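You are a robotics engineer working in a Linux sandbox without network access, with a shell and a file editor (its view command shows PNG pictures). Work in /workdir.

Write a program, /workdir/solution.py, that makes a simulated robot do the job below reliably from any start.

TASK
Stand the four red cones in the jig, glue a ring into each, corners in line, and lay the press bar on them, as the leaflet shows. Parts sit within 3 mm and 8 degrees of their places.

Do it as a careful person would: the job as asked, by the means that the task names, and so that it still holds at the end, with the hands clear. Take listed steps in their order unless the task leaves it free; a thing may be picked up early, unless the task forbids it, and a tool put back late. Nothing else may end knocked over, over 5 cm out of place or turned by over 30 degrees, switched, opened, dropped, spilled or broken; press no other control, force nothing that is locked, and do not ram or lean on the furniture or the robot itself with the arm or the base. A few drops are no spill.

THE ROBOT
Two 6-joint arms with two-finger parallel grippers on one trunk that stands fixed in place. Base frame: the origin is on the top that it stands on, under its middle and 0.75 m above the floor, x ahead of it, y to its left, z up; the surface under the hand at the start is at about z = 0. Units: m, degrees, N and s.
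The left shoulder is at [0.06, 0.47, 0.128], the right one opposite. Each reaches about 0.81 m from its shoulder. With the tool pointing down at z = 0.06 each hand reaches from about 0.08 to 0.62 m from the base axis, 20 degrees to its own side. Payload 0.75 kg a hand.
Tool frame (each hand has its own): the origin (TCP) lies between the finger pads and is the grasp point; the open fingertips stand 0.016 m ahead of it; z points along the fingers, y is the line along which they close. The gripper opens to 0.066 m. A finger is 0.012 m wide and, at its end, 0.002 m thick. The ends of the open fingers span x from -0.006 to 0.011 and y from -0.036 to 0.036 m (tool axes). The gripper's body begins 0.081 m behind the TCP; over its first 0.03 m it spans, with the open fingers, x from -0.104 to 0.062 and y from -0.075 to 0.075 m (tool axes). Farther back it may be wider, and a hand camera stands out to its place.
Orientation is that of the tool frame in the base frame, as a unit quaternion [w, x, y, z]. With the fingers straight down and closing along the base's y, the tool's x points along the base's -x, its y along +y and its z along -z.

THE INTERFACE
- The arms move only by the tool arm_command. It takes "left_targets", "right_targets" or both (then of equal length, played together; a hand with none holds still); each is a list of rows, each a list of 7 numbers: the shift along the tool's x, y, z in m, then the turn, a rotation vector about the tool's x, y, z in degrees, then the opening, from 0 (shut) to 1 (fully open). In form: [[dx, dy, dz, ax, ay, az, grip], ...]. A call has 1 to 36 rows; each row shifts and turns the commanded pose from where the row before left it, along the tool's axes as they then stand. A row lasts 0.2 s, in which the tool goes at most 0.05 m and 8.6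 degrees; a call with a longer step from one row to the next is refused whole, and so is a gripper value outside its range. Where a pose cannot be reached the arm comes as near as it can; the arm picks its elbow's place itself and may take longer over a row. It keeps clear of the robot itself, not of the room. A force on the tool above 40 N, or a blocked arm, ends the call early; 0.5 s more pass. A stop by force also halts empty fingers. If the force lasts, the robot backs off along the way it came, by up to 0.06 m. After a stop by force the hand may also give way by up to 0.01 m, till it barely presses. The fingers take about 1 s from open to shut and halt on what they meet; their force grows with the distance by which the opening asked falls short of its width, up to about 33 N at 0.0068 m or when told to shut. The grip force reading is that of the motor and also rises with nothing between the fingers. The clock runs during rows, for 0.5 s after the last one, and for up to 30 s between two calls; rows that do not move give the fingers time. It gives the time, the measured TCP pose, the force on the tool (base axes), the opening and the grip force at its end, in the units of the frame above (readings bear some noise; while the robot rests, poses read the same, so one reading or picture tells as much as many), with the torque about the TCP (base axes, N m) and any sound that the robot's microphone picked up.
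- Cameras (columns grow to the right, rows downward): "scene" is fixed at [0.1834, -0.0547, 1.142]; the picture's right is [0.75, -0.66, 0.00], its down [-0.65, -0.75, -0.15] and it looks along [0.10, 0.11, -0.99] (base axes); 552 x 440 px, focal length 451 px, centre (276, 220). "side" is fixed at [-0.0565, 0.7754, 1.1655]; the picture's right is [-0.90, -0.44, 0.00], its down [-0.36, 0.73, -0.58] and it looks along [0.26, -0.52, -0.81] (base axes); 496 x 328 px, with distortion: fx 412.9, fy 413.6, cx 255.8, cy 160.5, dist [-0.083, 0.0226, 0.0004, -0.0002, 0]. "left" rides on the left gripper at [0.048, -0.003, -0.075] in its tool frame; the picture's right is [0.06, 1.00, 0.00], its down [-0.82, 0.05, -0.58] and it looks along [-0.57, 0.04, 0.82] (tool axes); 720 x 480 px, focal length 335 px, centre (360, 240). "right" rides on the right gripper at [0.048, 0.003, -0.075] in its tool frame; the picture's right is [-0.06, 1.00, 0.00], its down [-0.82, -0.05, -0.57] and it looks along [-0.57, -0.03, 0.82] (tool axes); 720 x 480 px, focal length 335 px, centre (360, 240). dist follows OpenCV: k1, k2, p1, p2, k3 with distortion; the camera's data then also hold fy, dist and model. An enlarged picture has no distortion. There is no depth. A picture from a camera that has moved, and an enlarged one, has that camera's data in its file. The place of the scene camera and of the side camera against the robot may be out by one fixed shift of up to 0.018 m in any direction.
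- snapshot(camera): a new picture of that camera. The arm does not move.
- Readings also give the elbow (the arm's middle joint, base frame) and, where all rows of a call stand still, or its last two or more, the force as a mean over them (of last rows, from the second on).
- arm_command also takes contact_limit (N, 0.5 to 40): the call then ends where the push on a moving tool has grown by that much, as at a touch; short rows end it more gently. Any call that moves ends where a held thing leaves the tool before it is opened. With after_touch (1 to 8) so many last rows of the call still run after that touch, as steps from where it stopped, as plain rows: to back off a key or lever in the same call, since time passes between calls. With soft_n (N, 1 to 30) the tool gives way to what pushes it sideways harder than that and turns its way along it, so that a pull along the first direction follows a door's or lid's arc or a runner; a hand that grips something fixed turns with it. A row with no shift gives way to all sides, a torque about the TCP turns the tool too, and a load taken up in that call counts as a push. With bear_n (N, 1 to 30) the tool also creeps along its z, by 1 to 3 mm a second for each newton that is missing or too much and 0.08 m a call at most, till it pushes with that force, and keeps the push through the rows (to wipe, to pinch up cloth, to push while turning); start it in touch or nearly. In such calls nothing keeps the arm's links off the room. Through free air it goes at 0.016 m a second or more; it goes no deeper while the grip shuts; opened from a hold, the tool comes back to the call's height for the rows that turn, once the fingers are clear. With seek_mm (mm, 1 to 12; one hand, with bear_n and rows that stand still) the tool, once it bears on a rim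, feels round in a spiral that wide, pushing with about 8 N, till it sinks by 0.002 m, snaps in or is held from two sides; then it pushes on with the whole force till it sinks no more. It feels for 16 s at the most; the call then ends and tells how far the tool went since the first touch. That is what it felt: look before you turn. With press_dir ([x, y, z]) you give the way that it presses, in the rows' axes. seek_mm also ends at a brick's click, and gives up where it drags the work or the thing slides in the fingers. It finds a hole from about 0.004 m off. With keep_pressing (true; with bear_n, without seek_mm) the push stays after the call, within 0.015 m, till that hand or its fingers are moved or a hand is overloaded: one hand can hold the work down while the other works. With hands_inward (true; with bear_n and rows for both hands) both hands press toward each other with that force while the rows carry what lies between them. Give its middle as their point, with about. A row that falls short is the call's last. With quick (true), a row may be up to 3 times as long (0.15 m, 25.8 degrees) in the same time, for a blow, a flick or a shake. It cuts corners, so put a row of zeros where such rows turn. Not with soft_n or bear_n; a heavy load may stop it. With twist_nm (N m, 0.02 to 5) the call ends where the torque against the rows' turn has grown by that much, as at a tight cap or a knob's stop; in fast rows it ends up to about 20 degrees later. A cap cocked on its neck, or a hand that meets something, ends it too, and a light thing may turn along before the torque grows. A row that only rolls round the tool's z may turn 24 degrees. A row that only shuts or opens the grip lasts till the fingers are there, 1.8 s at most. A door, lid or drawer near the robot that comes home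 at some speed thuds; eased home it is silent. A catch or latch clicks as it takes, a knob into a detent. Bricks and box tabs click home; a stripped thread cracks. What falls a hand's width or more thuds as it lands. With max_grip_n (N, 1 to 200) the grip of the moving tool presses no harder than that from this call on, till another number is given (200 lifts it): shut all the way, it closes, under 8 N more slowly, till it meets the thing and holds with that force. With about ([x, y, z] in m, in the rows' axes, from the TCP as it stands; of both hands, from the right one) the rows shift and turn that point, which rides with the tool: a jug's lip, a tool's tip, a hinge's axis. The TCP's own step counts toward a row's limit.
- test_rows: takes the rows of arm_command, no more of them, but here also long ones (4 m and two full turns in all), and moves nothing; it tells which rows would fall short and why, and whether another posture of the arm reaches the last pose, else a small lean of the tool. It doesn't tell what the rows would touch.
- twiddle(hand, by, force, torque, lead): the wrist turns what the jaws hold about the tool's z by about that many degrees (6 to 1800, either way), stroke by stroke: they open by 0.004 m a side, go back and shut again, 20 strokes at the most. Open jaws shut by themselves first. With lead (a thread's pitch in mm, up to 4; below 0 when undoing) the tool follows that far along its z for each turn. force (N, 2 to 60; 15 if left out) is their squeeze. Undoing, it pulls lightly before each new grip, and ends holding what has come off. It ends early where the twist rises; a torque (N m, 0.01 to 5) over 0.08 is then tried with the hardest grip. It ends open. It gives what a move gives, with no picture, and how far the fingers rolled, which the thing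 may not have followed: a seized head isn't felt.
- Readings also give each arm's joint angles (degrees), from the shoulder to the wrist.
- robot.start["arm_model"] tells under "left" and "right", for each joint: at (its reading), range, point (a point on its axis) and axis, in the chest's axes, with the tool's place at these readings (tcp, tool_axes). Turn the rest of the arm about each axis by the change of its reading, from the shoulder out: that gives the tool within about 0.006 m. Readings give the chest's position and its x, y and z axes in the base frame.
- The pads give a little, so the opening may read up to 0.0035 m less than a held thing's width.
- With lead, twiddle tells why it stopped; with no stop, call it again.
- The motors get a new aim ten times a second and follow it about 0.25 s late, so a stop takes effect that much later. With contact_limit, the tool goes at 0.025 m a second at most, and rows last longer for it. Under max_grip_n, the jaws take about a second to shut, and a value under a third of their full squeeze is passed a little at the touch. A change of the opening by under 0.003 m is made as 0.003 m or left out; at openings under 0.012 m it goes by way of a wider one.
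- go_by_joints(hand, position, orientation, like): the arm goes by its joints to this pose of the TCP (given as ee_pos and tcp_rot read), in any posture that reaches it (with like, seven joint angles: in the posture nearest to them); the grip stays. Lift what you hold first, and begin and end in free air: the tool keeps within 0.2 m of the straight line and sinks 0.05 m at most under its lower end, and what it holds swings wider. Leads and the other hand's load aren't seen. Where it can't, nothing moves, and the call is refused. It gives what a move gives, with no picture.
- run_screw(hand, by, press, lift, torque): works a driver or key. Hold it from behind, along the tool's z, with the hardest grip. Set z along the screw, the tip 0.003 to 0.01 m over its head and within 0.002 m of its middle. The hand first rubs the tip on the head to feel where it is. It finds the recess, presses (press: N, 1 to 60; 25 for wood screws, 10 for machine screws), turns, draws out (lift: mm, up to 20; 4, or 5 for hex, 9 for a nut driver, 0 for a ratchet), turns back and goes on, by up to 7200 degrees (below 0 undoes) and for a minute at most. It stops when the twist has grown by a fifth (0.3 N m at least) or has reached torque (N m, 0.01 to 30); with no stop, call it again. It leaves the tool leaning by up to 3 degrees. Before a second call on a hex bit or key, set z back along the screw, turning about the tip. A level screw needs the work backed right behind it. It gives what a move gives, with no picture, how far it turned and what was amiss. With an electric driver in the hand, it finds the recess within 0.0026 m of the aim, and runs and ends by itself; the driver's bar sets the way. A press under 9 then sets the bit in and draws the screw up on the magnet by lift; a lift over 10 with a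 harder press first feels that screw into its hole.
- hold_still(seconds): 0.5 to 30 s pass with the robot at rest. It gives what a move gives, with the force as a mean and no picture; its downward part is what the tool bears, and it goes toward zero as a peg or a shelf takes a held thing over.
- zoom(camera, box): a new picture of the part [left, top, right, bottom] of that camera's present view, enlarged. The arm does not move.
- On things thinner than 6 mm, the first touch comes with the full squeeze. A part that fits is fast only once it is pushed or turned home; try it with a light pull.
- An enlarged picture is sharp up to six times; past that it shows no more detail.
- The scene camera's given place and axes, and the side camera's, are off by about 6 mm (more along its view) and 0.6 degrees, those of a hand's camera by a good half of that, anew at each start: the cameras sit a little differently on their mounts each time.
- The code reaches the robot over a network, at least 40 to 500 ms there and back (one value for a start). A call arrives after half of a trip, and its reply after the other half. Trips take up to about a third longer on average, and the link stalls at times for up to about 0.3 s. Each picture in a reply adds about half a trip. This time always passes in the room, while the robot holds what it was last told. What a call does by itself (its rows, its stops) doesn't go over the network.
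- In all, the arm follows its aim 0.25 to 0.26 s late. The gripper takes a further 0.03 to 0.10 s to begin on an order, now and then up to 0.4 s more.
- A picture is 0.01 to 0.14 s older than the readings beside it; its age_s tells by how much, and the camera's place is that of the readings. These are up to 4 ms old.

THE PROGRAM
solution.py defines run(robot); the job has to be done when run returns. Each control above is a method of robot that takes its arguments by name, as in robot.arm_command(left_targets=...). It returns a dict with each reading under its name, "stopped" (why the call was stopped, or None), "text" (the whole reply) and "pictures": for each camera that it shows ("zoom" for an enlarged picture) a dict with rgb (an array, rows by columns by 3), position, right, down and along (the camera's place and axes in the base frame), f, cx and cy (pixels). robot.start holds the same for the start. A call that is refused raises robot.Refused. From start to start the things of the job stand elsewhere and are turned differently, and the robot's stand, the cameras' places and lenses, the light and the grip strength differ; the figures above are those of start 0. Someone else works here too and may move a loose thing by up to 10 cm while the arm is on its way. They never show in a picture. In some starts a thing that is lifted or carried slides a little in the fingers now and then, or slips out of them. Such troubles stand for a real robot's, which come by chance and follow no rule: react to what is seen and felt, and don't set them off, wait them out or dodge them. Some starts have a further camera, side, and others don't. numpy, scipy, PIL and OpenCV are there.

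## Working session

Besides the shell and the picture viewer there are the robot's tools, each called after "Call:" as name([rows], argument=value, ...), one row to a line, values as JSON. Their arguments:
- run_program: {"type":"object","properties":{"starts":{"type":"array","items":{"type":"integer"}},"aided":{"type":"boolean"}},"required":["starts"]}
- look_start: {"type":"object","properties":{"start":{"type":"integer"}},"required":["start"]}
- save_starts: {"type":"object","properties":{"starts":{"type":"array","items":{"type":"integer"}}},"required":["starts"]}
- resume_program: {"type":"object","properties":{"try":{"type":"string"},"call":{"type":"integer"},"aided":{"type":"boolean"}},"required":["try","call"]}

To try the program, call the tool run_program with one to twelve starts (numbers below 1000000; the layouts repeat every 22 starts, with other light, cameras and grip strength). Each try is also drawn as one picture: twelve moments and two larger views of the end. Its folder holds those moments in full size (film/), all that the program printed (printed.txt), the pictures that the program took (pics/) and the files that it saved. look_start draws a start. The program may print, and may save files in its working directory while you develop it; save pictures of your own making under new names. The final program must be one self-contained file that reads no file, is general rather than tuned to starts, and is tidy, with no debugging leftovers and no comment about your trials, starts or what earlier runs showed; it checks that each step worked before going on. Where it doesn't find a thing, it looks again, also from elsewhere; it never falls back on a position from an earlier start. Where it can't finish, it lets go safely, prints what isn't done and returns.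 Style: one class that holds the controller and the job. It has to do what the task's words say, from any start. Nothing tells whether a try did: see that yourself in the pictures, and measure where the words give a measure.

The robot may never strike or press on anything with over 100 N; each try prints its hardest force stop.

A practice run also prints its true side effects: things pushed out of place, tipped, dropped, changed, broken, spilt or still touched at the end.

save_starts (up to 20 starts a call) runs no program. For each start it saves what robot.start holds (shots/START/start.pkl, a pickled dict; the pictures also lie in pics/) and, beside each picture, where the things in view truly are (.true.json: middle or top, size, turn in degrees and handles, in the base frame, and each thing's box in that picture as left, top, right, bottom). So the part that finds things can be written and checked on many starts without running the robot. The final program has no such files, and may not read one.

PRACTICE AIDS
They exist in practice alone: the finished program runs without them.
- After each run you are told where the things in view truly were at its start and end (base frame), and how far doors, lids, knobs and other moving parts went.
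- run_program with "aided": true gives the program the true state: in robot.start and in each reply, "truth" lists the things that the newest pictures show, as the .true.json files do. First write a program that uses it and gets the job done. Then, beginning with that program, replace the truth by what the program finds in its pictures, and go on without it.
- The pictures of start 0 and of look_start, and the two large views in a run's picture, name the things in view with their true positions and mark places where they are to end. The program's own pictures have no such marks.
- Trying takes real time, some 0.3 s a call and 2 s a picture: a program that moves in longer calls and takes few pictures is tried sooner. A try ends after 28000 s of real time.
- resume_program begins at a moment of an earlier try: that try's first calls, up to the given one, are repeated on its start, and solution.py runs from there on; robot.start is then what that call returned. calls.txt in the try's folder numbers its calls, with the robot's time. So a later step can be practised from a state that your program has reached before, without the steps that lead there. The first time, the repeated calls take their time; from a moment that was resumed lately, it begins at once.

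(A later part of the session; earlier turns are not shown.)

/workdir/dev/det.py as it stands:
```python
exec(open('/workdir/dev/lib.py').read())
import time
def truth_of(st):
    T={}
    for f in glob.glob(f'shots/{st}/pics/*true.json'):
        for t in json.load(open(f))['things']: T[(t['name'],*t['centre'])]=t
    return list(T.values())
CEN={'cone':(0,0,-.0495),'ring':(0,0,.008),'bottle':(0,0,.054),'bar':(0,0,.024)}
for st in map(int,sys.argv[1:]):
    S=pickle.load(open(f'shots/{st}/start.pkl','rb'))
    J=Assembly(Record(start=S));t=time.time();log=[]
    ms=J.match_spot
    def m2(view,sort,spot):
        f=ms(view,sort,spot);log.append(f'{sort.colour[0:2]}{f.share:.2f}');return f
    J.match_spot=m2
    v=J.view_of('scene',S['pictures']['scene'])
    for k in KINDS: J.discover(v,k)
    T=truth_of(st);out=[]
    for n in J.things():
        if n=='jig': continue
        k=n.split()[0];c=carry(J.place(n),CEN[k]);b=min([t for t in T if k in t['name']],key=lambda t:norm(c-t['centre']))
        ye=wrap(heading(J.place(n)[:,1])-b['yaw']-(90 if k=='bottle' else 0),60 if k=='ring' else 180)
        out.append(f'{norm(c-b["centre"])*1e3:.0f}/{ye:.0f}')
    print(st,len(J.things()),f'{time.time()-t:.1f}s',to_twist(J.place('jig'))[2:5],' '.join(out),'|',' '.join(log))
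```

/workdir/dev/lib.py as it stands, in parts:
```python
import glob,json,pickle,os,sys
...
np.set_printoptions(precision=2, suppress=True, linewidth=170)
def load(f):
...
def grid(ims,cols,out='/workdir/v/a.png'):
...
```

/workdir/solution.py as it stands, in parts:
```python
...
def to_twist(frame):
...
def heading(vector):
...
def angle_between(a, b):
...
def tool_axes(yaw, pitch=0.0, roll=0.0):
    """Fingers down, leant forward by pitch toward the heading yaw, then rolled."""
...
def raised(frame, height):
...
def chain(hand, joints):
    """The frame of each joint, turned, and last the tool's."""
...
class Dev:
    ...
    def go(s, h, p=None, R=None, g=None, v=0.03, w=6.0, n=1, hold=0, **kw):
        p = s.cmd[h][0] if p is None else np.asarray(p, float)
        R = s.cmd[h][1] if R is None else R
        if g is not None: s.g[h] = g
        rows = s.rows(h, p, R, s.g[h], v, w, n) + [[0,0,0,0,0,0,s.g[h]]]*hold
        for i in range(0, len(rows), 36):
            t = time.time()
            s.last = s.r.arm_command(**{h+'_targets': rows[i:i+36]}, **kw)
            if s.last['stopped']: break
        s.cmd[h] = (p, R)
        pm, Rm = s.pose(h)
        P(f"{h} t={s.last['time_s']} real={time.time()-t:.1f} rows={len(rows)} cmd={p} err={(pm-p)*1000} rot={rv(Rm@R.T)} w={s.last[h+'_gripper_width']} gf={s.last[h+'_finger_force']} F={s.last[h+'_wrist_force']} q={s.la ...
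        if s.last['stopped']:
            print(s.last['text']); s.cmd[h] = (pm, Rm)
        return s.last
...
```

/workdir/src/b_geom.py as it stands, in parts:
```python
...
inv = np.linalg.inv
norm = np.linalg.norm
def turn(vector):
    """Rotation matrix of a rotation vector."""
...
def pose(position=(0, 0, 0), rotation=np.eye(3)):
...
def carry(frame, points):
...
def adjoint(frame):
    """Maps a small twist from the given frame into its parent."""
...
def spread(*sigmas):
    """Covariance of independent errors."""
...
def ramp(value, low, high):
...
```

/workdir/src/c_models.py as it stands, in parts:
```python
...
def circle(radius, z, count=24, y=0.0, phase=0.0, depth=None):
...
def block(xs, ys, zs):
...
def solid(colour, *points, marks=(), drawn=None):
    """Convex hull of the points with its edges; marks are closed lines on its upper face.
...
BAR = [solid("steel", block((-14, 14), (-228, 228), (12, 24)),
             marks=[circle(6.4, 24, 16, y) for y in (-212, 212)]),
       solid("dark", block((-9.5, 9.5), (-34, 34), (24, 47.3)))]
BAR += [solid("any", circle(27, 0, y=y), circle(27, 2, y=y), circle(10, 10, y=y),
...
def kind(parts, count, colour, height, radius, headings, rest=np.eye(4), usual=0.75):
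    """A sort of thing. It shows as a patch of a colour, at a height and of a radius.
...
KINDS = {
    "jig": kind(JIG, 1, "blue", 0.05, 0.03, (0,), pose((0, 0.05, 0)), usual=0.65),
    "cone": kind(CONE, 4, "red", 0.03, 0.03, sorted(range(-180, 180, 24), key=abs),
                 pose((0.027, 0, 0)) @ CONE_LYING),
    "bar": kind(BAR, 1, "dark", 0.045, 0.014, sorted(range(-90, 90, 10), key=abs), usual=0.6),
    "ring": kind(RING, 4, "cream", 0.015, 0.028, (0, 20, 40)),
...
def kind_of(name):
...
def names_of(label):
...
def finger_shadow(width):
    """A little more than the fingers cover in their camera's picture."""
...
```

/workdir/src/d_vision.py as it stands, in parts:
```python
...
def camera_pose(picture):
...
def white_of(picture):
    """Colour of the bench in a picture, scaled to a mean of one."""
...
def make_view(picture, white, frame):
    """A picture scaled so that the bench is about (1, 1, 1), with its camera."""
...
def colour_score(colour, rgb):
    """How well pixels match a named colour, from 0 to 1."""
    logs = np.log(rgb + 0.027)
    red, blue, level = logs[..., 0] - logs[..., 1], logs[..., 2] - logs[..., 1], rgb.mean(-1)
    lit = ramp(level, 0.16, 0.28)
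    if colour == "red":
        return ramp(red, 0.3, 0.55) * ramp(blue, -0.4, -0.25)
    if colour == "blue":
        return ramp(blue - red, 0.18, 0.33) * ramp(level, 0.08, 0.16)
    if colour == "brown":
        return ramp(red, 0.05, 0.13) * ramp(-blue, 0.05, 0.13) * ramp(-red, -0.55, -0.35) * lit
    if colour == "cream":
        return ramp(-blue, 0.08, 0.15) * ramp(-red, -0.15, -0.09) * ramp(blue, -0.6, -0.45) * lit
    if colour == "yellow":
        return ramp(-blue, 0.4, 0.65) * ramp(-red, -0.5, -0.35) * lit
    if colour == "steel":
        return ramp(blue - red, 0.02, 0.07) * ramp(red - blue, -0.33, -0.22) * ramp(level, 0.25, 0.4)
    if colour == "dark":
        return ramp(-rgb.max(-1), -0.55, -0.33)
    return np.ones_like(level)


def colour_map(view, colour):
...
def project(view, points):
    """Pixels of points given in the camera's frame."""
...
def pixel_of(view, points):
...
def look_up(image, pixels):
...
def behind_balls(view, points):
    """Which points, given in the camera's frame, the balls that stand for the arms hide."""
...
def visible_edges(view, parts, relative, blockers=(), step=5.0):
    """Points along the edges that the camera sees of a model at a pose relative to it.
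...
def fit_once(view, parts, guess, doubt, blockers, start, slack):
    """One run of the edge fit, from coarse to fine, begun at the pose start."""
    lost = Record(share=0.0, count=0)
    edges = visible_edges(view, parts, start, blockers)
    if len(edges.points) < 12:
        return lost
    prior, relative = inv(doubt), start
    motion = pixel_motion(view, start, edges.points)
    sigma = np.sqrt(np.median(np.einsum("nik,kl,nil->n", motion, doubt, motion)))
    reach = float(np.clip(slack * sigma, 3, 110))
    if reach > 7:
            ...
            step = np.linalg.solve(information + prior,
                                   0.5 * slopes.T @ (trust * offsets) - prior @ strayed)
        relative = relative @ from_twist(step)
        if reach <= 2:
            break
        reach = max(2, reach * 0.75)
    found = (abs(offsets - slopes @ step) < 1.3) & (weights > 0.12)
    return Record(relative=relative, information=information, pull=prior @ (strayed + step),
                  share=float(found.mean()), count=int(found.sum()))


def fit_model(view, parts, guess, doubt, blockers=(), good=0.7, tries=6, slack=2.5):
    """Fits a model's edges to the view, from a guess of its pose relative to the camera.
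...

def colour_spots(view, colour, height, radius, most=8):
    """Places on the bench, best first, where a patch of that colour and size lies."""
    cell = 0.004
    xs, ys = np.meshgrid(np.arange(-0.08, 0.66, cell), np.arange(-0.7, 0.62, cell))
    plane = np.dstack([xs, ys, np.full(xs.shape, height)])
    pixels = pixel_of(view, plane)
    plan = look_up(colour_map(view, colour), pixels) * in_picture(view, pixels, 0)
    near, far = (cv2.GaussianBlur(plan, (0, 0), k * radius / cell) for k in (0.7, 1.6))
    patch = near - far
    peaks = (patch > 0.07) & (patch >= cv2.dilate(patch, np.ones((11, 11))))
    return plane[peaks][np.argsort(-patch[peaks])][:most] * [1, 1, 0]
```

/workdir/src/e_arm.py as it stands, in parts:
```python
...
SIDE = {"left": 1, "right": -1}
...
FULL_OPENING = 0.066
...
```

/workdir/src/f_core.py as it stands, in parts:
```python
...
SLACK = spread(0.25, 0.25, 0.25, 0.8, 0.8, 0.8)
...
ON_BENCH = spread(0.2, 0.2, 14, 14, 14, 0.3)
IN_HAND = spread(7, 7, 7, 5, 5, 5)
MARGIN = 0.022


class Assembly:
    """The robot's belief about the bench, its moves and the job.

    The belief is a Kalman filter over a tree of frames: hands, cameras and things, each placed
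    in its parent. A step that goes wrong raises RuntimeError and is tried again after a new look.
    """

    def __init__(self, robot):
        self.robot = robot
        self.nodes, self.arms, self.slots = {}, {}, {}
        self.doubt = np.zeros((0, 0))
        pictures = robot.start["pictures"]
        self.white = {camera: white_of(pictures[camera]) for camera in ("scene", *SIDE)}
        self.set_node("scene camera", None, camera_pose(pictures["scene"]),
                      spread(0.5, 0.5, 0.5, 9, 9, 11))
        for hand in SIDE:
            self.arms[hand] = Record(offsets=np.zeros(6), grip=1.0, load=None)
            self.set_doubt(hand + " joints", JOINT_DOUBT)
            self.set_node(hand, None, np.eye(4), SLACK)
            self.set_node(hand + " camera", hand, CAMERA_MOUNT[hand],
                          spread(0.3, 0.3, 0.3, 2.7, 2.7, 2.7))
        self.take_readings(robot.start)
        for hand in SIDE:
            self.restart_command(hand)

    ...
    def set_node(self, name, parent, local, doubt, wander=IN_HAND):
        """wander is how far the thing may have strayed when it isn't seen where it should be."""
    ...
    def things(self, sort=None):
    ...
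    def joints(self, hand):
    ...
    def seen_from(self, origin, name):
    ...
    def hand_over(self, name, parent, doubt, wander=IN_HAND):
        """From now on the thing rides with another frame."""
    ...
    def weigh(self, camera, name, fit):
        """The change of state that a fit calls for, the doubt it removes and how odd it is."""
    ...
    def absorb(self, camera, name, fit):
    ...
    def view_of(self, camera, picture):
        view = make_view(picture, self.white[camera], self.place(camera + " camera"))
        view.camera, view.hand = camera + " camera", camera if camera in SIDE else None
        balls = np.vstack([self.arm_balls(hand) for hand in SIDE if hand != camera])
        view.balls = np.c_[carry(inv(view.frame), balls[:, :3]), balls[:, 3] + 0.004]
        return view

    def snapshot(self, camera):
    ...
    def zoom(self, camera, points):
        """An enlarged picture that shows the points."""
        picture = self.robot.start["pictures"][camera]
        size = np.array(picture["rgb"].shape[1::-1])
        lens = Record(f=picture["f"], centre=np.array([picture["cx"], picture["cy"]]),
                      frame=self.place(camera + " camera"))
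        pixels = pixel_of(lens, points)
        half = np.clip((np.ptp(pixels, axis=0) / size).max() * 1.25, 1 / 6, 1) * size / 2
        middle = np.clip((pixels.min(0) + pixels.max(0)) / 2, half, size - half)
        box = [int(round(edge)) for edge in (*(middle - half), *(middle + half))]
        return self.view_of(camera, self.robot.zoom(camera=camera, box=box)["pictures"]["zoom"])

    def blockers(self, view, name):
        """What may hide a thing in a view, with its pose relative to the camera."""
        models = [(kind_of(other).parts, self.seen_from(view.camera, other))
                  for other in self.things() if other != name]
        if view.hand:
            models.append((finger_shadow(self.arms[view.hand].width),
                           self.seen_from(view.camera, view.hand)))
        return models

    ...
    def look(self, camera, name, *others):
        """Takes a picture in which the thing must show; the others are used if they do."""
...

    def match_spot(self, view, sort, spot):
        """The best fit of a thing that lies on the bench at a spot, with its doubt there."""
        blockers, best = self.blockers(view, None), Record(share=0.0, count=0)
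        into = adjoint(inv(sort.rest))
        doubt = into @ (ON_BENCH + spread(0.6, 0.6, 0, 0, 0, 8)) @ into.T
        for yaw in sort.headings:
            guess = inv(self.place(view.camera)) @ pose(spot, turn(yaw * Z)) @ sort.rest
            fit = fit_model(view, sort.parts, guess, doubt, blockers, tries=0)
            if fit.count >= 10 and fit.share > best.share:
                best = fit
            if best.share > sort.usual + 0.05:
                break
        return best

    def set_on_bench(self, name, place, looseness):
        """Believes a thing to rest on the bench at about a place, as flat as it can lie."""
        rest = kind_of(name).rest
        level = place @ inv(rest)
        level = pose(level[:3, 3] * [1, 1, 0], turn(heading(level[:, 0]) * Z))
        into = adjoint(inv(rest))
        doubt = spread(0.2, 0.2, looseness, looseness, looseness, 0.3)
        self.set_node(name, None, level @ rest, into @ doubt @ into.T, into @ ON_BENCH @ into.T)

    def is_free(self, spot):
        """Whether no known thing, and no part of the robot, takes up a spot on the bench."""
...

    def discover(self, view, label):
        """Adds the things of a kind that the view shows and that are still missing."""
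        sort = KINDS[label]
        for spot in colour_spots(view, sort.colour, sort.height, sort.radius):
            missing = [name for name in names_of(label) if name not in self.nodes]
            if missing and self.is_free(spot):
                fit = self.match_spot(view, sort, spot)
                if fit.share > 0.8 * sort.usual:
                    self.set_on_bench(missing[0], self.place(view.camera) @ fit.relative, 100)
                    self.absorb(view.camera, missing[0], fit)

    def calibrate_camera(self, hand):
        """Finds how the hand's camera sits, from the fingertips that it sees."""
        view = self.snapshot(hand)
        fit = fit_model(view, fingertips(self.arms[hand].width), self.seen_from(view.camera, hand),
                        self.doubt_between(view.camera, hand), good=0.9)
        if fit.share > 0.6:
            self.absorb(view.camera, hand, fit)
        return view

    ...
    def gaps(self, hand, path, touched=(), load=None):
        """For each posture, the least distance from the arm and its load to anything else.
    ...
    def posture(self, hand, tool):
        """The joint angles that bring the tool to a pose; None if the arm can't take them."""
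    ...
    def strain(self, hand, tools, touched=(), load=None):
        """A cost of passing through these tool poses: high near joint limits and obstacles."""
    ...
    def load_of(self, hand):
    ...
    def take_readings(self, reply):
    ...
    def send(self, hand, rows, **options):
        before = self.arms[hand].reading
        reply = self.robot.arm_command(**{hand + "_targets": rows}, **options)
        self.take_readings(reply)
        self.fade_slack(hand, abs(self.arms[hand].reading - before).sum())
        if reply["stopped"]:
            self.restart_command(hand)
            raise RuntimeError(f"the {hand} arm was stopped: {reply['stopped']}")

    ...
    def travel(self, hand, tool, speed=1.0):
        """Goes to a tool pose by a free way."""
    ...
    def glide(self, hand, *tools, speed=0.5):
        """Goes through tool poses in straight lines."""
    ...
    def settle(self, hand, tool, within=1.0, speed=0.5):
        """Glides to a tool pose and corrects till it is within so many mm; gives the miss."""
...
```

```bash
cd /workdir; python3 - <<'E'
exec(open('/workdir/dev/lib.py').read())
ims=[]
for st in range(40):
    p=load(f'shots/{st}/pics/000_scene.png');v=make_view(p,white_of(p),camera_pose(p))
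    t=[t for t in json.load(open(f'shots/{st}/pics/000_scene.true.json'))['things'] if 'bar' in t['name']][0]
    c=np.array([*t['centre'][:2],.045])
    xs=np.arange(.07,-.07,-.002);ys=np.arange(.1,-.1,-.002)
    P=np.dstack([*np.meshgrid(ys,xs)][::-1]+[np.zeros((len(xs),len(ys)))])+c
    px=pixel_of(v,P);rgb=look_up(v.rgb,px)
    sp=colour_spots(v,'dark',.045,.014,30);d=norm(sp[:,:2]-c[:2],axis=1)
    print(st,d.argmin(),(d.min()*1e3).round(),cv2.blur(rgb,(5,5))[22:48,35:65].max(2).min().round(2),end=' | ')
    im=np.hstack([np.clip(rgb[...,::-1]*200,0,255),look_up(colour_map(v,'dark'),px)[...,None]*np.ones(3)*255]).astype(np.uint8)
    ims.append(cv2.resize(im,None,fx=1.5,fy=1.5))
grid(ims,5)
E
```

```text
0 10 15.0 0.37 | 1 0 17.0 0.31 | 2 0 5.0 0.33 | 3 2 27.0 0.33 | 4 0 20.0 0.32 | 5 0 29.0 0.31 | 6 0 18.0 0.32 | 7 2 36.0 0.39 | 8 9 21.0 0.38 | 9 3 51.0 0.32 | 10 3 7.0 0.31 | 11 3 107.0 0.52 | 12 0 10.0 0.33 | 13 1 27.0 0.32 | 14 2 10.0 0.36 | 15 26 109.0 0.49 | 16 2 6.0 0.35 | 17 1 18.0 0.31 | 18 1 19.0 0.3 | 19 29 104.0 0.41 | 20 3 111.0 0.55 | 21 0 6.0 0.31 | 22 0 15.0 0.3 | 23 0 10.0 0.29 | 24 2 17.0 0.35 | 25 1 32.0 0.34 | 26 17 136.0 0.45 | 27 4 6.0 0.34 | 28 0 4.0 0.3 | 29 5 13.0 0.31 | 30 10 13.0 0.38 | 31 1 13.0 0.31 | 32 3 10.0 0.35 | 33 22 4.0 0.4 | 34 7 24.0 0.36 | 35 1 34.0 0.33 | 36 3 16.0 0.32 | 37 6 9.0 0.36 | 38 2 29.0 0.3 | 39 2 116.0 0.5 | 
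```

View /workdir/v/a.png

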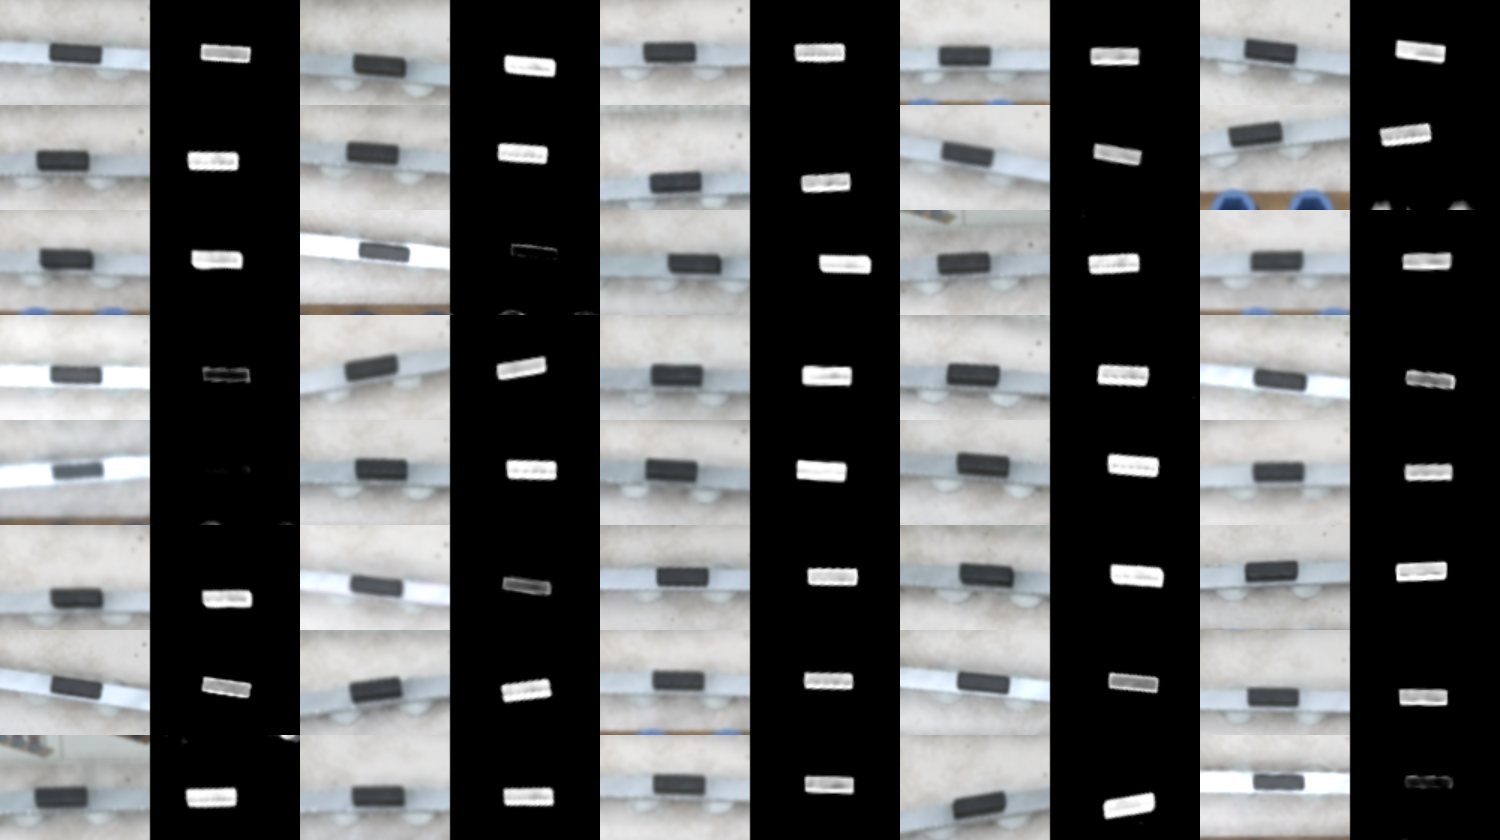

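```bash
cd /workdir; python3 - <<'E'
s=open('/workdir/src/d_vision.py').read()
s=s.replace('''        return ramp(blue - red, 0.02, 0.07) * ramp(red - blue, -0.33, -0.22) * ramp(level, 0.25, 0.4)
''','''        bluish = ramp(blue - red, 0.02, 0.07) * ramp(red - blue, -0.33, -0.22)
        return np.maximum(bluish * ramp(level, 0.25, 0.4), ramp(level, 1.12, 1.25))
    if colour == "slate":
        return ramp(-level, -0.8, -0.55) * ramp(-abs(blue - red), -0.35, -0.25)
''')
s=s.replace('''                  share=float(found.mean()), count=int(found.sum()))''','''                  share=float(found.mean()), count=int(found.sum()), merit=float(trust.mean()))''')
s=s.replace("lost = Record(share=0.0, count=0)","lost = Record(share=0.0, count=0, merit=0.0)")
s=s.replace("def colour_spots(view, colour, height, radius, most=8):","def colour_spots(view, colour, height, radius):")
s=s.replace("[:most] * [1, 1, 0]"," * [1, 1, 0]")
s=s.replace("np.arange(-0.08, 0.66, cell)","np.arange(-0.05, 0.66, cell)")
open('/workdir/src/d_vision.py','w').write(s)
s=open('/workdir/src/c_models.py').read()
s=s.replace('solid("dark", block((-9.5','solid("slate", block((-9.5').replace('kind(BAR, 1, "dark"','kind(BAR, 1, "slate"')
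s=s.replace('pose((0, 0.05, 0)), usual=0.65','pose((0, 0.05, 0)), usual=0.7').replace('key=abs), usual=0.6)','key=abs), usual=0.7)')
open('/workdir/src/c_models.py','w').write(s)
s=open('/workdir/src/f_core.py').read()
a=s.index('    def match_spot');b=s.index('    def set_on_bench')
s=s[:a]+'''    def match_spot(self, camera, sort, spot):
        """The best fit, in an enlarged picture, of a thing that lies on the bench at a spot."""
        span = 1.2 * norm(carry(sort.rest, sort.balls[:, :3]), axis=1).max()
        view = self.zoom(camera, spot + block((-span, span), (-span, span), [sort.height]))
        blockers, into = self.blockers(view, None), adjoint(inv(sort.rest))
        doubt = into @ (ON_BENCH + spread(0.6, 0.6, 0, 0, 0, 10)) @ into.T
        fits = []
        for yaw in sort.headings:
            guess = inv(view.frame) @ pose(spot, turn(yaw * Z)) @ sort.rest
            fits.append(fit_model(view, sort.parts, guess, doubt, blockers, tries=0))
            if len(fits) >= 4 and max(fit.share for fit in fits) > sort.usual:
                break
        return max(fits, key=lambda fit: fit.merit * (fit.count >= 20))

'''+s[b:]
a=s.index('    def discover');b=s.index('    def calibrate_camera')
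s=s[:a]+'''    def missing(self, *labels):
        return [name for label in labels for name in names_of(label) if name not in self.nodes]

    def discover(self, view, label):
        """Adds the things of a kind that the view shows and that are still missing."""
        sort, fits = KINDS[label], []
        for spot in colour_spots(view, sort.colour, sort.height, sort.radius):
            wanted = len(self.missing(label))
            if sum(fit.share > sort.usual for fit in fits) >= wanted or len(fits) > wanted + 5:
                break
            top = carry(inv(view.frame), [spot + sort.height * Z])
            if self.is_free(spot) and not behind_balls(view, top)[0]:
                fits.append(self.match_spot(view.source, sort, spot))
        for fit in sorted(fits, key=lambda fit: -fit.share):
            if self.missing(label) and fit.share > 0.8 * sort.usual and fit.count >= 20:
                name, place = self.missing(label)[0], self.place(view.camera) @ fit.relative
                if self.is_free((place @ inv(sort.rest))[:3, 3]):
                    self.set_on_bench(name, place, 100)
                    self.absorb(view.camera, name, fit)

'''+s[b:]
s=s.replace('''        view.camera, view.hand = camera + " camera", camera if camera in SIDE else None
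''','''        view.source, view.camera = camera, camera + " camera"
''')
s=s.replace('''        if view.hand:
            models.append((finger_shadow(self.arms[view.hand].width),
                           self.seen_from(view.camera, view.hand)))''','''        if view.source in SIDE:
            models.append((finger_shadow(self.arms[view.source].width),
                           self.seen_from(view.camera, view.source)))''')
s=s.replace("spread(0.5, 0.5, 0.5, 9, 9, 11)","spread(0.7, 0.7, 0.6, 11, 11, 12)")
open('/workdir/src/f_core.py','w').write(s)
s=open('/workdir/dev/det.py').read()
s=s.replace("    J=Assembly(Record(start=S))","""    def zoom(camera,box):
        p=dict(S['pictures'][camera]);H,W=p['rgb'].shape[:2];k=W/(box[2]-box[0])
        p['rgb']=cv2.warpAffine(p['rgb'],np.array([[k,0,-box[0]*k+.5*k-.5],[0,k,-box[1]*k+.5*k-.5]]),(W,H),flags=cv2.INTER_CUBIC)
        p['f']*=k;p['cx']=(p['cx']-box[0])*k;p['cy']=(p['cy']-box[1])*k;return {'pictures':{'zoom':p}}
    J=Assembly(Record(start=S,zoom=zoom))""")
open('/workdir/dev/det.py','w').write(s)
E
python3 dev/det.py $(seq 0 39)
```

```text
0 5 3.2s [  0.06 289.49 -17.72] 17/0 18/0 14/-1 12/-27 | bl0.46 bl0.52 bl0.55 bl0.84 re0.59 re0.63 re0.66 re0.57 sl0.96 cr0.47 cr0.51 cr0.47 cr0.54 cr0.15 cr0.12 cr0.06 cr0.04 cr0.04 cr0.11 ye0.70
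1 4 3.1s [ -0.11 275.05 -80.86] 3/-0 8/0 7/-46 | bl0.62 bl0.63 bl0.62 bl0.91 re0.51 re0.47 re0.62 re0.53 sl0.87 cr0.55 cr0.39 cr0.43 cr0.52 cr0.10 cr0.03 cr0.00 cr0.05 ye0.69
2 3 3.1s [  0.04 287.69 -20.86] 10/0 11/-68 | bl0.43 bl0.58 bl0.55 bl0.90 re0.51 re0.55 re0.38 re0.55 sl0.97 cr0.57 cr0.47 cr0.44 cr0.59 cr0.06 cr0.35 cr0.10 ye0.67
3 4 3.5s [ -0.17 285.15 -16.16] 13/-0 15/2 14/-2 | bl0.45 bl0.59 bl0.60 bl0.89 re0.48 re0.34 re0.45 re0.50 sl0.88 cr0.46 cr0.63 cr0.57 cr0.48 cr0.50 cr0.08 cr0.13 cr0.11 cr0.12 cr0.11 ye0.59
4 6 3.4s [ -0.54 292.07 -23.88] 11/-1 9/-1 10/2 9/0 8/-57 | bl0.46 bl0.62 bl0.90 re0.51 re0.45 re0.53 re0.48 sl0.91 cr0.67 cr0.63 cr0.65 cr0.55 cr0.24 cr0.08 cr0.03 cr0.08 ye0.54 ye0.54
5 4 3.3s [ -0.27 284.04  -9.89] 20/-1 23/1 20/-45 | bl0.46 bl0.60 bl0.62 bl0.92 re0.44 re0.45 re0.56 re0.34 sl0.94 cr0.57 cr0.67 cr0.55 cr0.48 cr0.17 cr0.06 cr0.08 cr0.12 ye0.60
6 3 3.1s [ -0.1  292.63 -76.01] 12/-0 12/-75 | bl0.48 bl0.59 bl0.61 bl0.93 re0.46 re0.39 re0.55 re0.39 sl0.90 cr0.51 cr0.57 cr0.56 cr0.56 cr0.05 ye0.49 ye0.57
7 4 3.1s [  0.12 211.63 -29.03] 22/-0 22/-2 21/6 | bl0.46 bl0.59 bl0.62 bl0.89 re0.58 re0.45 re0.49 re0.52 sl0.92 cr0.53 cr0.60 cr0.56 cr0.46 cr0.04 ye0.59 ye0.57
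8 5 3.1s [ -0.83 293.12 -20.12] 15/-1 12/0 15/-6 8/-0 | bl0.50 bl0.42 bl0.80 re0.37 re0.47 re0.43 re0.32 sl0.79 cr0.64 cr0.68 cr0.65 cr0.56 cr0.00 cr0.08 cr0.06 cr0.18 ye0.35
9 5 2.8s [ -0.03 260.05 -42.18] 53/1 56/0 48/-0 46/-18 | bl0.44 bl0.58 bl0.92 re0.63 re0.57 re0.74 re0.51 sl0.92 cr0.48 cr0.44 cr0.45 cr0.34 cr0.17 cr0.07 cr0.13 ye0.66
10 5 2.8s [  0.02 288.49 -18.39] 15/-0 13/1 13/-3 14/-40 | bl0.42 bl0.62 bl0.91 re0.47 re0.49 re0.42 re0.46 sl0.86 cr0.55 cr0.62 cr0.62 cr0.53 cr0.10 cr0.04 ye0.56 ye0.51
11 5 3.0s [ -0.05 289.02 -39.35] 13/0 10/0 12/2 12/-28 | bl0.57 bl0.44 bl0.62 bl0.89 re0.58 re0.51 re0.61 re0.51 re0.22 sl0.98 cr0.62 cr0.54 cr0.59 cr0.52 ye0.58
12 4 2.9s [ -0.05 235.68 -97.09] 18/-0 18/-0 19/-71 | bl0.57 bl0.57 bl0.58 bl0.91 re0.56 re0.58 re0.70 re0.50 sl0.89 cr0.59 cr0.50 cr0.03 cr0.21 ye0.54 ye0.55
13 5 3.3s [  0.56 279.91 -66.18] 16/1 13/0 12/4 14/-10 | bl0.49 bl0.63 bl0.92 re0.48 re0.51 re0.57 re0.55 sl0.88 cr0.63 cr0.55 cr0.60 cr0.28 cr0.14 cr0.16 cr0.11 cr0.14 ye0.64
14 4 3.6s [ -0.11 239.5  -82.79] 8/-0 8/-2 10/9 | bl0.55 bl0.45 bl0.91 re0.35 re0.39 re0.45 re0.28 sl0.81 cr0.61 cr0.38 cr0.56 cr0.31 cr0.05 ye0.54 ye0.55
15 5 3.1s [  0.35 224.57  24.92] 9/-0 8/-3 6/-3 7/68 | bl0.44 bl0.52 bl0.85 re0.40 re0.57 re0.31 re0.39 sl0.99 cr0.62 cr0.73 cr0.49 cr0.56 cr0.03 ye0.56
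16 4 3.2s [  0.34 282.14 -22.9 ] 8/1 5/-3 6/84 | bl0.55 bl0.47 bl0.51 bl0.88 re0.40 re0.58 re0.43 sl0.85 cr0.57 cr0.51 cr0.64 cr0.51 cr0.06 cr0.06 cr0.27 cr0.06 cr0.13 ye0.52 ye0.51
17 3 3.6s [ -0.03 278.2  -30.79] 4/-0 4/3 | bl0.62 bl0.46 bl0.93 re0.42 re0.42 re0.45 re0.46 sl0.90 cr0.55 cr0.56 cr0.51 cr0.43 cr0.16 cr0.05 ye0.61 ye0.56
18 7 3.0s [ -1.09 178.7  -59.13] 26/-1 27/-1 24/-1 19/-1 27/-1 18/-78 | bl0.58 bl0.44 bl0.94 re0.66 re0.57 re0.63 re0.63 sl0.84 cr0.62 cr0.53 cr0.39 cr0.59 cr0.18 ye0.49 ye0.54
19 3 3.4s [ -0.03 270.24 -30.41] 12/-0 12/-29 | bl0.46 bl0.49 bl0.61 bl0.85 re0.33 re0.47 re0.57 re0.59 sl0.94 cr0.52 cr0.51 cr0.58 cr0.46 cr0.07 cr0.03 ye0.66
20 3 4.3s [  0.06 280.22 -26.83] 6/0 3/-0 | bl0.41 bl0.53 bl0.52 bl0.72 re0.41 re0.45 re0.61 re0.38 sl0.62 sl0.61 sl0.92 cr0.50 cr0.59 cr0.59 cr0.30 cr0.12 cr0.05 ye0.43
21 5 4.0s [ -0.19 289.21 -87.32] 11/-0 9/3 9/1 12/8 | bl0.48 bl0.61 bl0.90 re0.43 re0.39 re0.59 re0.51 sl0.93 cr0.61 cr0.66 cr0.48 cr0.49 cr0.08 cr0.01 cr0.06 cr0.17 ye0.57 ye0.60
22 6 4.1s [  0.14 289.19 -26.96] 8/-0 9/1 9/-3 9/3 8/-7 | bl0.44 bl0.56 bl0.56 bl0.90 re0.40 re0.34 re0.40 re0.53 sl0.82 cr0.65 cr0.63 cr0.67 cr0.61 cr0.26 cr0.05 cr0.07 cr0.07 cr0.04 ye0.51 ye0.49
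23 3 3.5s [  0.12 293.2  -89.28] 15/0 17/-39 | bl0.65 bl0.64 bl0.92 re0.42 re0.48 re0.38 re0.56 sl0.91 cr0.45 cr0.59 cr0.47 cr0.53 cr0.12 cr0.10 cr0.07 ye0.62 ye0.60
24 4 3.3s [  0.35 291.35 -34.06] 10/1 12/1 12/0 | bl0.46 bl0.63 bl0.56 bl0.89 re0.27 re0.32 re0.49 re0.31 sl0.89 cr0.51 cr0.51 cr0.64 cr0.65 cr0.06 ye0.45 ye0.45
25 4 2.8s [  0.39 268.73 -23.35] 15/1 12/0 12/1 | bl0.59 bl0.59 bl0.58 bl0.91 re0.49 re0.45 re0.39 re0.38 sl0.86 cr0.58 cr0.61 cr0.66 cr0.40 cr0.12 ye0.44
26 5 3.1s [  0.19 278.07 -26.86] 5/-0 6/4 2/-4 4/25 | bl0.54 bl0.51 bl0.80 re0.46 re0.55 re0.36 re0.47 sl0.91 cr0.62 cr0.47 cr0.68 cr0.37 cr0.08 cr0.16 ye0.55
27 4 3.7s [ -0.15 292.62 -39.71] 14/-0 17/1 14/0 | bl0.59 bl0.40 bl0.85 re0.56 re0.54 re0.54 re0.51 sl0.90 cr0.49 cr0.68 cr0.56 cr0.53 cr0.09 cr0.12 cr0.12 cr0.13 cr0.08 ye0.64
28 4 3.6s [  0.07 293.47 -84.99] 13/1 14/-0 16/-72 | bl0.47 bl0.60 bl0.94 re0.56 re0.57 re0.73 re0.57 sl0.89 cr0.50 cr0.56 cr0.52 cr0.56 cr0.02 cr0.10 cr0.17 cr0.03 cr0.06 ye0.67
29 7 3.8s [ -0.29 247.74   1.06] 42/-0 44/-1 41/-1 36/-1 34/-2 33/54 | bl0.57 bl0.48 bl0.91 re0.67 re0.64 re0.72 re0.53 sl0.87 cr0.58 cr0.56 cr0.67 cr0.55 ye0.61 ye0.54
30 6 3.8s [  0.23 283.99 -33.74] 3/0 4/-1 4/2 4/-1 4/-54 | bl0.83 re0.48 re0.49 re0.48 re0.50 sl0.94 cr0.68 cr0.68 cr0.62 cr0.56 cr0.15 cr0.12 cr0.17 cr0.17 ye0.61
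31 4 3.3s [  0.42 232.82 -78.86] 2/0 4/5 5/0 | bl0.45 bl0.57 bl0.57 bl0.91 re0.47 re0.44 re0.34 re0.47 sl0.87 cr0.65 cr0.52 cr0.70 cr0.47 cr0.17 cr0.05 ye0.47 ye0.48 ye0.43
32 5 3.4s [  0.01 292.75 -31.7 ] 50/76 11/-0 11/2 11/0 | bl0.44 bl0.62 bl0.63 bl0.91 re0.32 re0.56 re0.45 re0.67 sl0.94 cr0.62 cr0.58 cr0.61 cr0.31 cr0.05 cr0.07 cr0.21 cr0.07 ye0.47
33 8 2.9s [  0.38 297.48 -23.35] 18/0 15/1 18/1 18/0 18/0 17/5 17/-29 | bl0.50 bl0.42 bl0.80 re0.69 re0.71 re0.63 re0.79 sl0.96 cr0.47 cr0.68 cr0.57 cr0.39 cr0.26 cr0.23 cr0.09 ye0.64
34 5 3.7s [  0.36 224.15 -76.8 ] 10/0 7/-5 9/1 8/-73 | bl0.57 bl0.42 bl0.90 re0.52 re0.39 re0.51 re0.45 sl0.93 cr0.63 cr0.51 cr0.65 cr0.50 cr0.04 ye0.54 ye0.54
35 5 3.1s [ -0.27 270.56 -62.98] 21/-0 19/-0 21/0 18/-7 | bl0.43 bl0.57 bl0.52 bl0.84 re0.51 re0.69 re0.56 re0.54 sl0.85 cr0.67 cr0.54 cr0.57 cr0.49 cr0.14 cr0.10 ye0.53
36 4 3.1s [ -0.36 221.67 -82.05] 11/-0 13/0 13/-5 | bl0.45 bl0.57 bl0.94 re0.47 re0.45 re0.54 re0.45 sl0.83 cr0.70 cr0.42 cr0.65 cr0.32 cr0.14 cr0.20 ye0.47 ye0.52
37 4 3.6s [ -0.21 243.58  16.85] 13/-1 13/1 13/28 | bl0.45 bl0.60 bl0.64 bl0.92 re0.43 re0.36 re0.50 re0.43 sl0.90 cr0.65 cr0.41 cr0.51 cr0.43 cr0.02 ye0.55
38 5 3.0s [ -0.06 271.02 -35.22] 13/0 12/1 13/-0 12/-9 | bl0.59 bl0.47 bl0.62 bl0.95 re0.40 re0.49 re0.46 re0.42 sl0.82 cr0.64 cr0.55 cr0.53 cr0.67 cr0.06 cr0.07 ye0.53 ye0.56
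39 3 2.9s [  0.3  287.03 -37.92] 8/0 9/46 | bl0.57 bl0.45 bl0.87 re0.59 re0.50 re0.60 re0.49 sl1.00 cr0.52 cr0.45 cr0.57 cr0.57 ye0.62
```

```bash
cd /workdir; sed -i 's|\* 1.25, 1 / 6, 1)|* 1.25, 1 / 4, 1)|' src/f_core.py
cat > src/g_job.py <<'E'
    # ------------------------------------------------------------ finding and handling things

    def park(self, hand):
        if abs(self.joints(hand) - PARKED).max() > 5:
            self.play(hand, self.route(hand, PARKED))

    def review(self, view):
        """Forgets the loose things that have gone from their places and looks for all missing."""
        for name in self.things():
            if self.nodes[name].parent is None and name != "jig" and view.source == "scene":
                near = self.zoom("scene", carry(self.place(name), kind_of(name).balls[:, :3]))
                if self.observe(near, name) is False:
                    del self.nodes[name]
            elif name == "jig":
                self.observe(view, name)
        for label in KINDS:
            self.discover(view, label)

    def survey(self, *labels):
        """Looks with the scene camera, then from above with the hands', till all these are found."""
        for hand in SIDE:
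            self.park(hand)
        self.review(self.snapshot("scene"))
        for hand, spot, yaw in LOOKOUTS:
            if not self.missing(*labels):
                return
            self.travel(hand, pose(spot, tool_axes(yaw, -15)))
            self.review(self.snapshot(hand))
            self.review(self.snapshot("scene"))
            self.park(hand)
        if self.missing(*labels):
            raise RuntimeError("found no " + ", ".join(self.missing(*labels)))

    def best_goal(self, hand, name, grasp, goals, hover, touched):
        """The easiest of the poses in which a thing, held so, may be put down, and its cost."""
        costs = []
        for goal in goals:
            tools = [raised(goal, height) @ grasp for height in (hover, hover / 2, 0.002)]
            cost = self.strain(hand, tools, touched, (name, inv(grasp)))
            if cost < np.inf:
                cost += 0.15 * abs(self.posture(hand, tools[0]) - PARKED).sum()
            costs.append(cost)
        return int(np.argmin(costs)), min(costs)

    def best_grasp(self, hand, name, grasps, onward):
        """The easiest of the grasps, each a cost and a tool pose; onward adds what follows."""
        options = []
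        for cost, grasp in grasps:
            tool = self.place(name) @ grasp
            if tool[2, 2] < -0.2:
                tools = [tool @ pose(-STAND_OFF * Z), tool, raised(tool, 0.03)]
                cost += self.strain(hand, tools, (name, "bench"))
                if cost < np.inf:
                    cost += 0.15 * abs(self.posture(hand, tool) - PARKED).sum()
                    options.append((cost + onward(grasp), grasp))
        cost, grasp = min(options, key=lambda option: option[0], default=(np.inf, None))
        if cost == np.inf:
            raise RuntimeError(f"the {hand} hand has no way to take the {name}")
        return grasp

    def pick(self, hand, name, grasps, onward, widths, force):
        """Grips a thing, looking at it all the way in, and lifts it."""
        for _ in range(4):
            grasp, planned = self.best_grasp(hand, name, grasps, onward), self.place(name)
            self.travel(hand, planned @ grasp @ pose(-STAND_OFF * Z))
            self.look(hand, name, "jig")
            if norm(to_twist(inv(planned) @ self.place(name))) < 25:
                break
        self.settle(hand, self.place(name) @ grasp @ pose(-0.032 * Z), 2.5)
        self.look(hand, name)
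        for _ in range(3):
            self.settle(hand, self.place(name) @ grasp, 1.5)
            self.look(hand, name)
            if norm((inv(grasp) @ self.seen_from(name, hand))[:3, 3]) < 0.002:
                break
        self.set_grip(hand, 0, max_grip_n=force)
        if not widths[0] < self.arms[hand].width < widths[1]:
            raise RuntimeError(f"the fingers missed the {name}")
        self.hand_over(name, hand, spread(2, 2, 2, 1.5, 1.5, 1.5))
        self.arms[hand].load = name
        self.glide(hand, raised(self.place(hand), 0.03))
        self.look(hand, name)

    def tool_for(self, hand, place):
        """The tool pose that brings the hand's load to a place."""
        return place @ inv(self.nodes[self.arms[hand].load].local)

    def let_go(self, hand, support, opening=FULL_OPENING):
        name, self.arms[hand].load = self.arms[hand].load, None
        self.hand_over(name, support, spread(3, 3, 3, 2, 2, 2))
        self.set_grip(hand, opening)

    def withdraw(self, hand):
        self.glide(hand, self.place(hand) @ pose(-0.06 * Z))

    # ------------------------------------------------------------ the cones

    def stand_cone(self, socket):
        seats = [pose((0, SOCKET_Y[socket], CONE_SEAT), turn(60 * k * Z)) for k in range(6)]
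        loose = [name for name in self.things("cone") if self.nodes[name].parent is None]
        name = max(loose, key=lambda cone: self.place(cone)[0, 3] + 0.2 * self.place(cone)[1, 3])

        def onward(grasp):
            goals = [self.place("jig") @ seat for seat in seats]
            return self.best_goal("left", name, grasp, goals, 0.075, ["jig"])

        self.pick("left", name, cone_grasps(), lambda grasp: onward(grasp)[1], (0.045, 0.063), 15)
        seat = seats[onward(inv(self.nodes[name].local))[0]]

        def above(height):
            return self.tool_for("left", raised(self.place("jig") @ seat, height))

        self.travel("left", above(0.075), 0.7)
        self.look("left", name, "jig")
        self.settle("left", above(0.03), 3)
        self.look("left", name, "jig")
        self.settle("left", above(0.004), 1.5)
        self.let_go("left", "jig")
        self.withdraw("left")
        self.look("left", name, "jig")

    def work(self):
        for hand in SIDE:
            self.calibrate_camera(hand)
        self.survey(*KINDS)
        for socket in range(4):
            self.stand_cone(socket)


def run(robot):
    Assembly(robot).work()
E
python3 - <<'E'
s=open('/workdir/src/f_core.py').read()
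s=s.replace('''MARGIN = 0.022
''','''MARGIN = 0.022
STAND_OFF = 0.075
PARKED = np.array([0.0, -22, 82, 0, 112, 0])
LOOKOUTS = [("right", (0.28, -0.3, 0.25), 35), ("left", (0.3, 0.3, 0.25), -35),
            ("right", (0.38, -0.47, 0.22), 0), ("right", (0.2, -0.12, 0.25), 70),
            ("left", (0.3, 0.1, 0.26), -55)]
CONE_SEAT = 0.114


def cone_grasps():
    """Across two opposite edges, near the centre of mass, from a slant that clears the mouth."""
    grasps = []
    for corner, slant, roll in itertools.product(range(6), (58, 71, 85, 100), (0, 180)):
        edge = -0.0045 if roll == 0 else 0.0135
        frame = pose((0, 0, -0.0325), tool_axes(60 * corner, slant, roll)) @ pose((-edge, 0, -0.004))
        grasps.append((abs(slant - 65) / 2 + roll / 6, frame))
    return grasps
''')
open('/workdir/src/f_core.py','w').write(s)
E
cat > dev/harness.py <<'E'
# ================= development harness (not part of the final program)
import time, pickle, traceback, copy, os
np.set_printoptions(precision=2, suppress=True, linewidth=200)
LOG = open('log.txt', 'w')
def P(*a):
    print(*a, file=LOG, flush=True)
def overlay(view, items, blockers=()):
    im = np.clip(255 * (view.rgb[..., ::-1] * 0.8) ** 0.8, 0, 255).astype(np.uint8).copy()
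    for parts, rel, bl, col in items:
        e = visible_edges(view, parts, rel, bl, 3)
        for u in project(view, carry(rel, e.points)): cv2.circle(im, (int(u[0]), int(u[1])), 0, col, -1)
    return im
class Counting:
    def __init__(s, robot):
        s.robot = robot; s.start = robot.start; s.Refused = robot.Refused; s.n = 0; s.t = robot.start.get('time_s', 0); s.truth = robot.start.get('truth'); s.last = robot.start
    def __getattr__(s, k):
        f = getattr(s.robot, k)
        def g(**kw):
            r = f(**kw); s.n += 1; s.t = r.get('time_s', s.t); s.last = r
            if r.get('truth'): s.truth = r['truth']
            if r.get('stopped'): P('   STOP', r['stopped'], '|', r['text'][:600].replace('\n', ' / '))
            elif k == 'arm_command':
                extra = [l for l in r['text'].split('\n') if not any(w in l.split(':')[0] for w in ('left_', 'right_', 'chest', 'time_s'))]
                if extra and extra != getattr(Counting, 'seen', None): Counting.seen = extra; P('   TEXT', extra)
            return r
        return g
CEN = {'cone': (0, 0, -.0495), 'ring': (0, 0, .008), 'bottle': (0, 0, .054), 'bar': (0, 0, .024)}
class Dev(Assembly):
    def tag(s): return f'[{s.robot.n} {s.robot.t:.0f}s]'
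    def absorb(s, camera, name, fit):
        before = s.seen_from(camera, name); odd = s.weigh(camera, name, fit)[2]
        super().absorb(camera, name, fit)
        msg = ''
        k = name.split()[0]
        if s.robot.truth and k in CEN:
            c = carry(s.place(name), CEN[k]); T = [t for t in s.robot.truth if k in t['name']]
            if T:
                b = min(T, key=lambda t: norm(c - t['centre'])); msg = f"truth err {(c - b['centre']) * 1e3} yaw {b['yaw']} tilt {b['tilt']}"
        P(s.tag(), ' fit', camera[:5], name, f'sh {fit.share:.2f} n {fit.count} odd {odd:.0f} d', to_twist(inv(before) @ s.seen_from(camera, name)).round(1), 'local', to_twist(s.nodes[name].local).round(1) if s.nodes[name].parent else '', msg)
    def observe(s, view, name):
        r = super().observe(view, name)
        if r is False: P(s.tag(), ' MISS', view.camera, name)
        view.drawn = getattr(view, 'drawn', []) + [(kind_of(name).parts, s.seen_from(view.camera, name), s.blockers(view, name), (0, 255, 0) if r else (0, 0, 255))]
        cv2.imwrite(f'o{view.n:03d}_{view.source}.jpg', overlay(view, view.drawn))
        return r
    def view_of(s, camera, picture):
        v = super().view_of(camera, picture); v.n = s.robot.n
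        return v
    def match_spot(s, camera, sort, spot):
        f = super().match_spot(camera, sort, spot); P(s.tag(), ' spot', sort.colour, spot[:2] * 1e3, f'{f.share:.2f} {f.count}'); return f
    def play(s, hand, path, speed=1.0):
        a = s.arms[hand]; lean = a.lean.copy(); q0 = s.joints(hand)
        super().play(hand, path, speed)
        e = s.joints(hand) - path[-1]; T = chain(hand, path[-1])[-1]
        P(s.tag(), hand[0], 'q', s.joints(hand).round(0), 'dq', (path[-1] - q0).round(1), 'e', e.round(2), 'flip', ((a.lean - lean) / 2).astype(int), 'mm', ((chain(hand, s.joints(hand))[-1] - T)[:3, 3] * 1e3).round(1), f'w {a.width * 1e3:.1f}')
    def set_grip(s, hand, opening, **kw):
        super().set_grip(hand, opening, **kw); P(s.tag(), 'grip', hand, opening, kw, s.arms[hand].width, s.robot.last[hand + '_finger_force'])
    def route(s, hand, goal):
        t = time.process_time(); p = super().route(hand, goal)
        P(s.tag(), ' route', len(p), f'gap {s.gaps(hand, p, load=s.load_of(hand)).min() * 1e3:.0f} cpu {time.process_time() - t:.1f}'); return p
    def checkpoint(s, label):
        pickle.dump({k: v for k, v in s.__dict__.items() if k != 'robot'}, open(f'cp_{label}.pkl', 'wb')); P(s.tag(), 'CHECKPOINT', label, 'call', s.robot.n)
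        P('   offsets', {h: a.offsets for h, a in s.arms.items()})
    def restore(s, path):
        s.__dict__.update(pickle.load(open(path, 'rb'))); s.take_readings(s.robot.start)
for _n in [n for n in ('survey', 'pick', 'stand_cone', 'glue_cone', 'glue_all', 'seat_ring', 'lay_bar', 'recover', 'take_bottle', 'return_bottle') if hasattr(Assembly, n)]:
    def _wrap(_n=_n):
        def f(s, *a, **k):
            P(s.tag(), '==', _n, [x for x in a if isinstance(x, (str, int))])
            try: r = getattr(Assembly, _n)(s, *a, **k)
            except RuntimeError as e: P(s.tag(), '!! TROUBLE in', _n, e); raise
            if _n != 'pick': s.checkpoint(f'{s.robot.n:03d}_{_n}')
            return r
        setattr(Dev, _n, f)
    _wrap()
def run(robot):
    job = Dev(Counting(robot))
    try: main(job)
    except Exception: P(traceback.format_exc()); print(traceback.format_exc()[-400:])
    P(job.tag(), 'END cpu', time.process_time())
def main(job): job.work()
E
cat > mk.sh <<'E'
#!/bin/bash
# mk.sh final | mk.sh [experiment.py]
cd /workdir
if [ "$1" = final ]; then cat src/*.py > solution.py; else cat src/*.py dev/harness.py $1 > solution.py; fi
python3 -c "import ast;ast.parse(open('solution.py').read())"
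E
chmod +x mk.sh; ./mk.sh
cat > dev/plan1.py <<'E'
exec(open('/workdir/dev/lib.py').read())
import time
def truth_of(st):
    T={}
    for f in glob.glob(f'shots/{st}/pics/*true.json'):
        for t in json.load(open(f))['things']: T[(t['name'],*t['centre'])]=t
    return list(T.values())
def job_of(st):
    S=pickle.load(open(f'shots/{st}/start.pkl','rb'));J=Assembly(Record(start=S));n={}
    T=truth_of(st);c=np.array([t['centre'] for t in T if 'cone' in t['name']])
    J.set_on_bench('jig',pose((c[:,0].min()+.013,c[:,1].min()-.308,0)),1)
    for t in T:
        k=[k for k in KINDS if k in t['name']]
        if not k: continue
        k=k[0];name=J.missing(k)[0]
        if k=='cone':
            R=turn((t['yaw']-90)*Z)@CONE_LYING[:3,:3];F=pose(t['centre']+R[:,2]*.0495,R)
        else: F=pose([*t['centre'][:2],0],turn((t['yaw']-(0 if k=='bottle' else 90))*Z))
        J.set_on_bench(name,F,1)
    for h in SIDE: J.arms[h].reading=PARKED.copy()
    return J
if __name__=='__main__':
  for st in map(int,sys.argv[1:]):
    J=job_of(st);print(st,J.place('jig')[:2,3],J.missing(*KINDS))
    for socket in range(4):
        t=time.time()
        seats = [pose((0, SOCKET_Y[socket], CONE_SEAT), turn(60 * k * Z)) for k in range(6)]
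        loose = [name for name in J.things("cone") if J.nodes[name].parent is None]
        name = max(loose, key=lambda cone: J.place(cone)[0, 3] + 0.2 * J.place(cone)[1, 3])
        goals = [J.place("jig") @ seat for seat in seats]
        on=lambda g:J.best_goal("left", name, g, goals, 0.075, ["jig"])
        try: g=J.best_grasp('left',name,cone_grasps(),lambda g:on(g)[1])
        except RuntimeError as e: print(e);break
        k,c=on(g);T=J.place(name)@g;G=goals[k]@g
        print('  ',socket,'slant',round(angle_between(g[:3,2],-Z)),'pick',J.posture('left',T).round(),'z %.0f'%(T[2,3]*1e3),'put',J.posture('left',G).round(),'head %.0f cost %.0f gap %.0f t %.1f'%(heading(G[:,2]),c,1e3*J.gaps('left',J.posture('left',G),['jig'],(name,inv(g)))[0],time.time()-t))
        J.set_node(name,'jig',seats[k],SLACK)
E
python3 dev/plan1.py 0 4 7 15 18 19
```

```text
Traceback (most recent call last):
  File "/workdir/dev/plan1.py", line 1, in <module>
    exec(open('/workdir/dev/lib.py').read())
    ~~~~^^^^^^^^^^^^^^^^^^^^^^^^^^^^^^^^^^^^
  File "<string>", line 2, in <module>
  File "/workdir/src/g_job.py", line 3
    def park(self, hand):
IndentationError: unexpected indent
```

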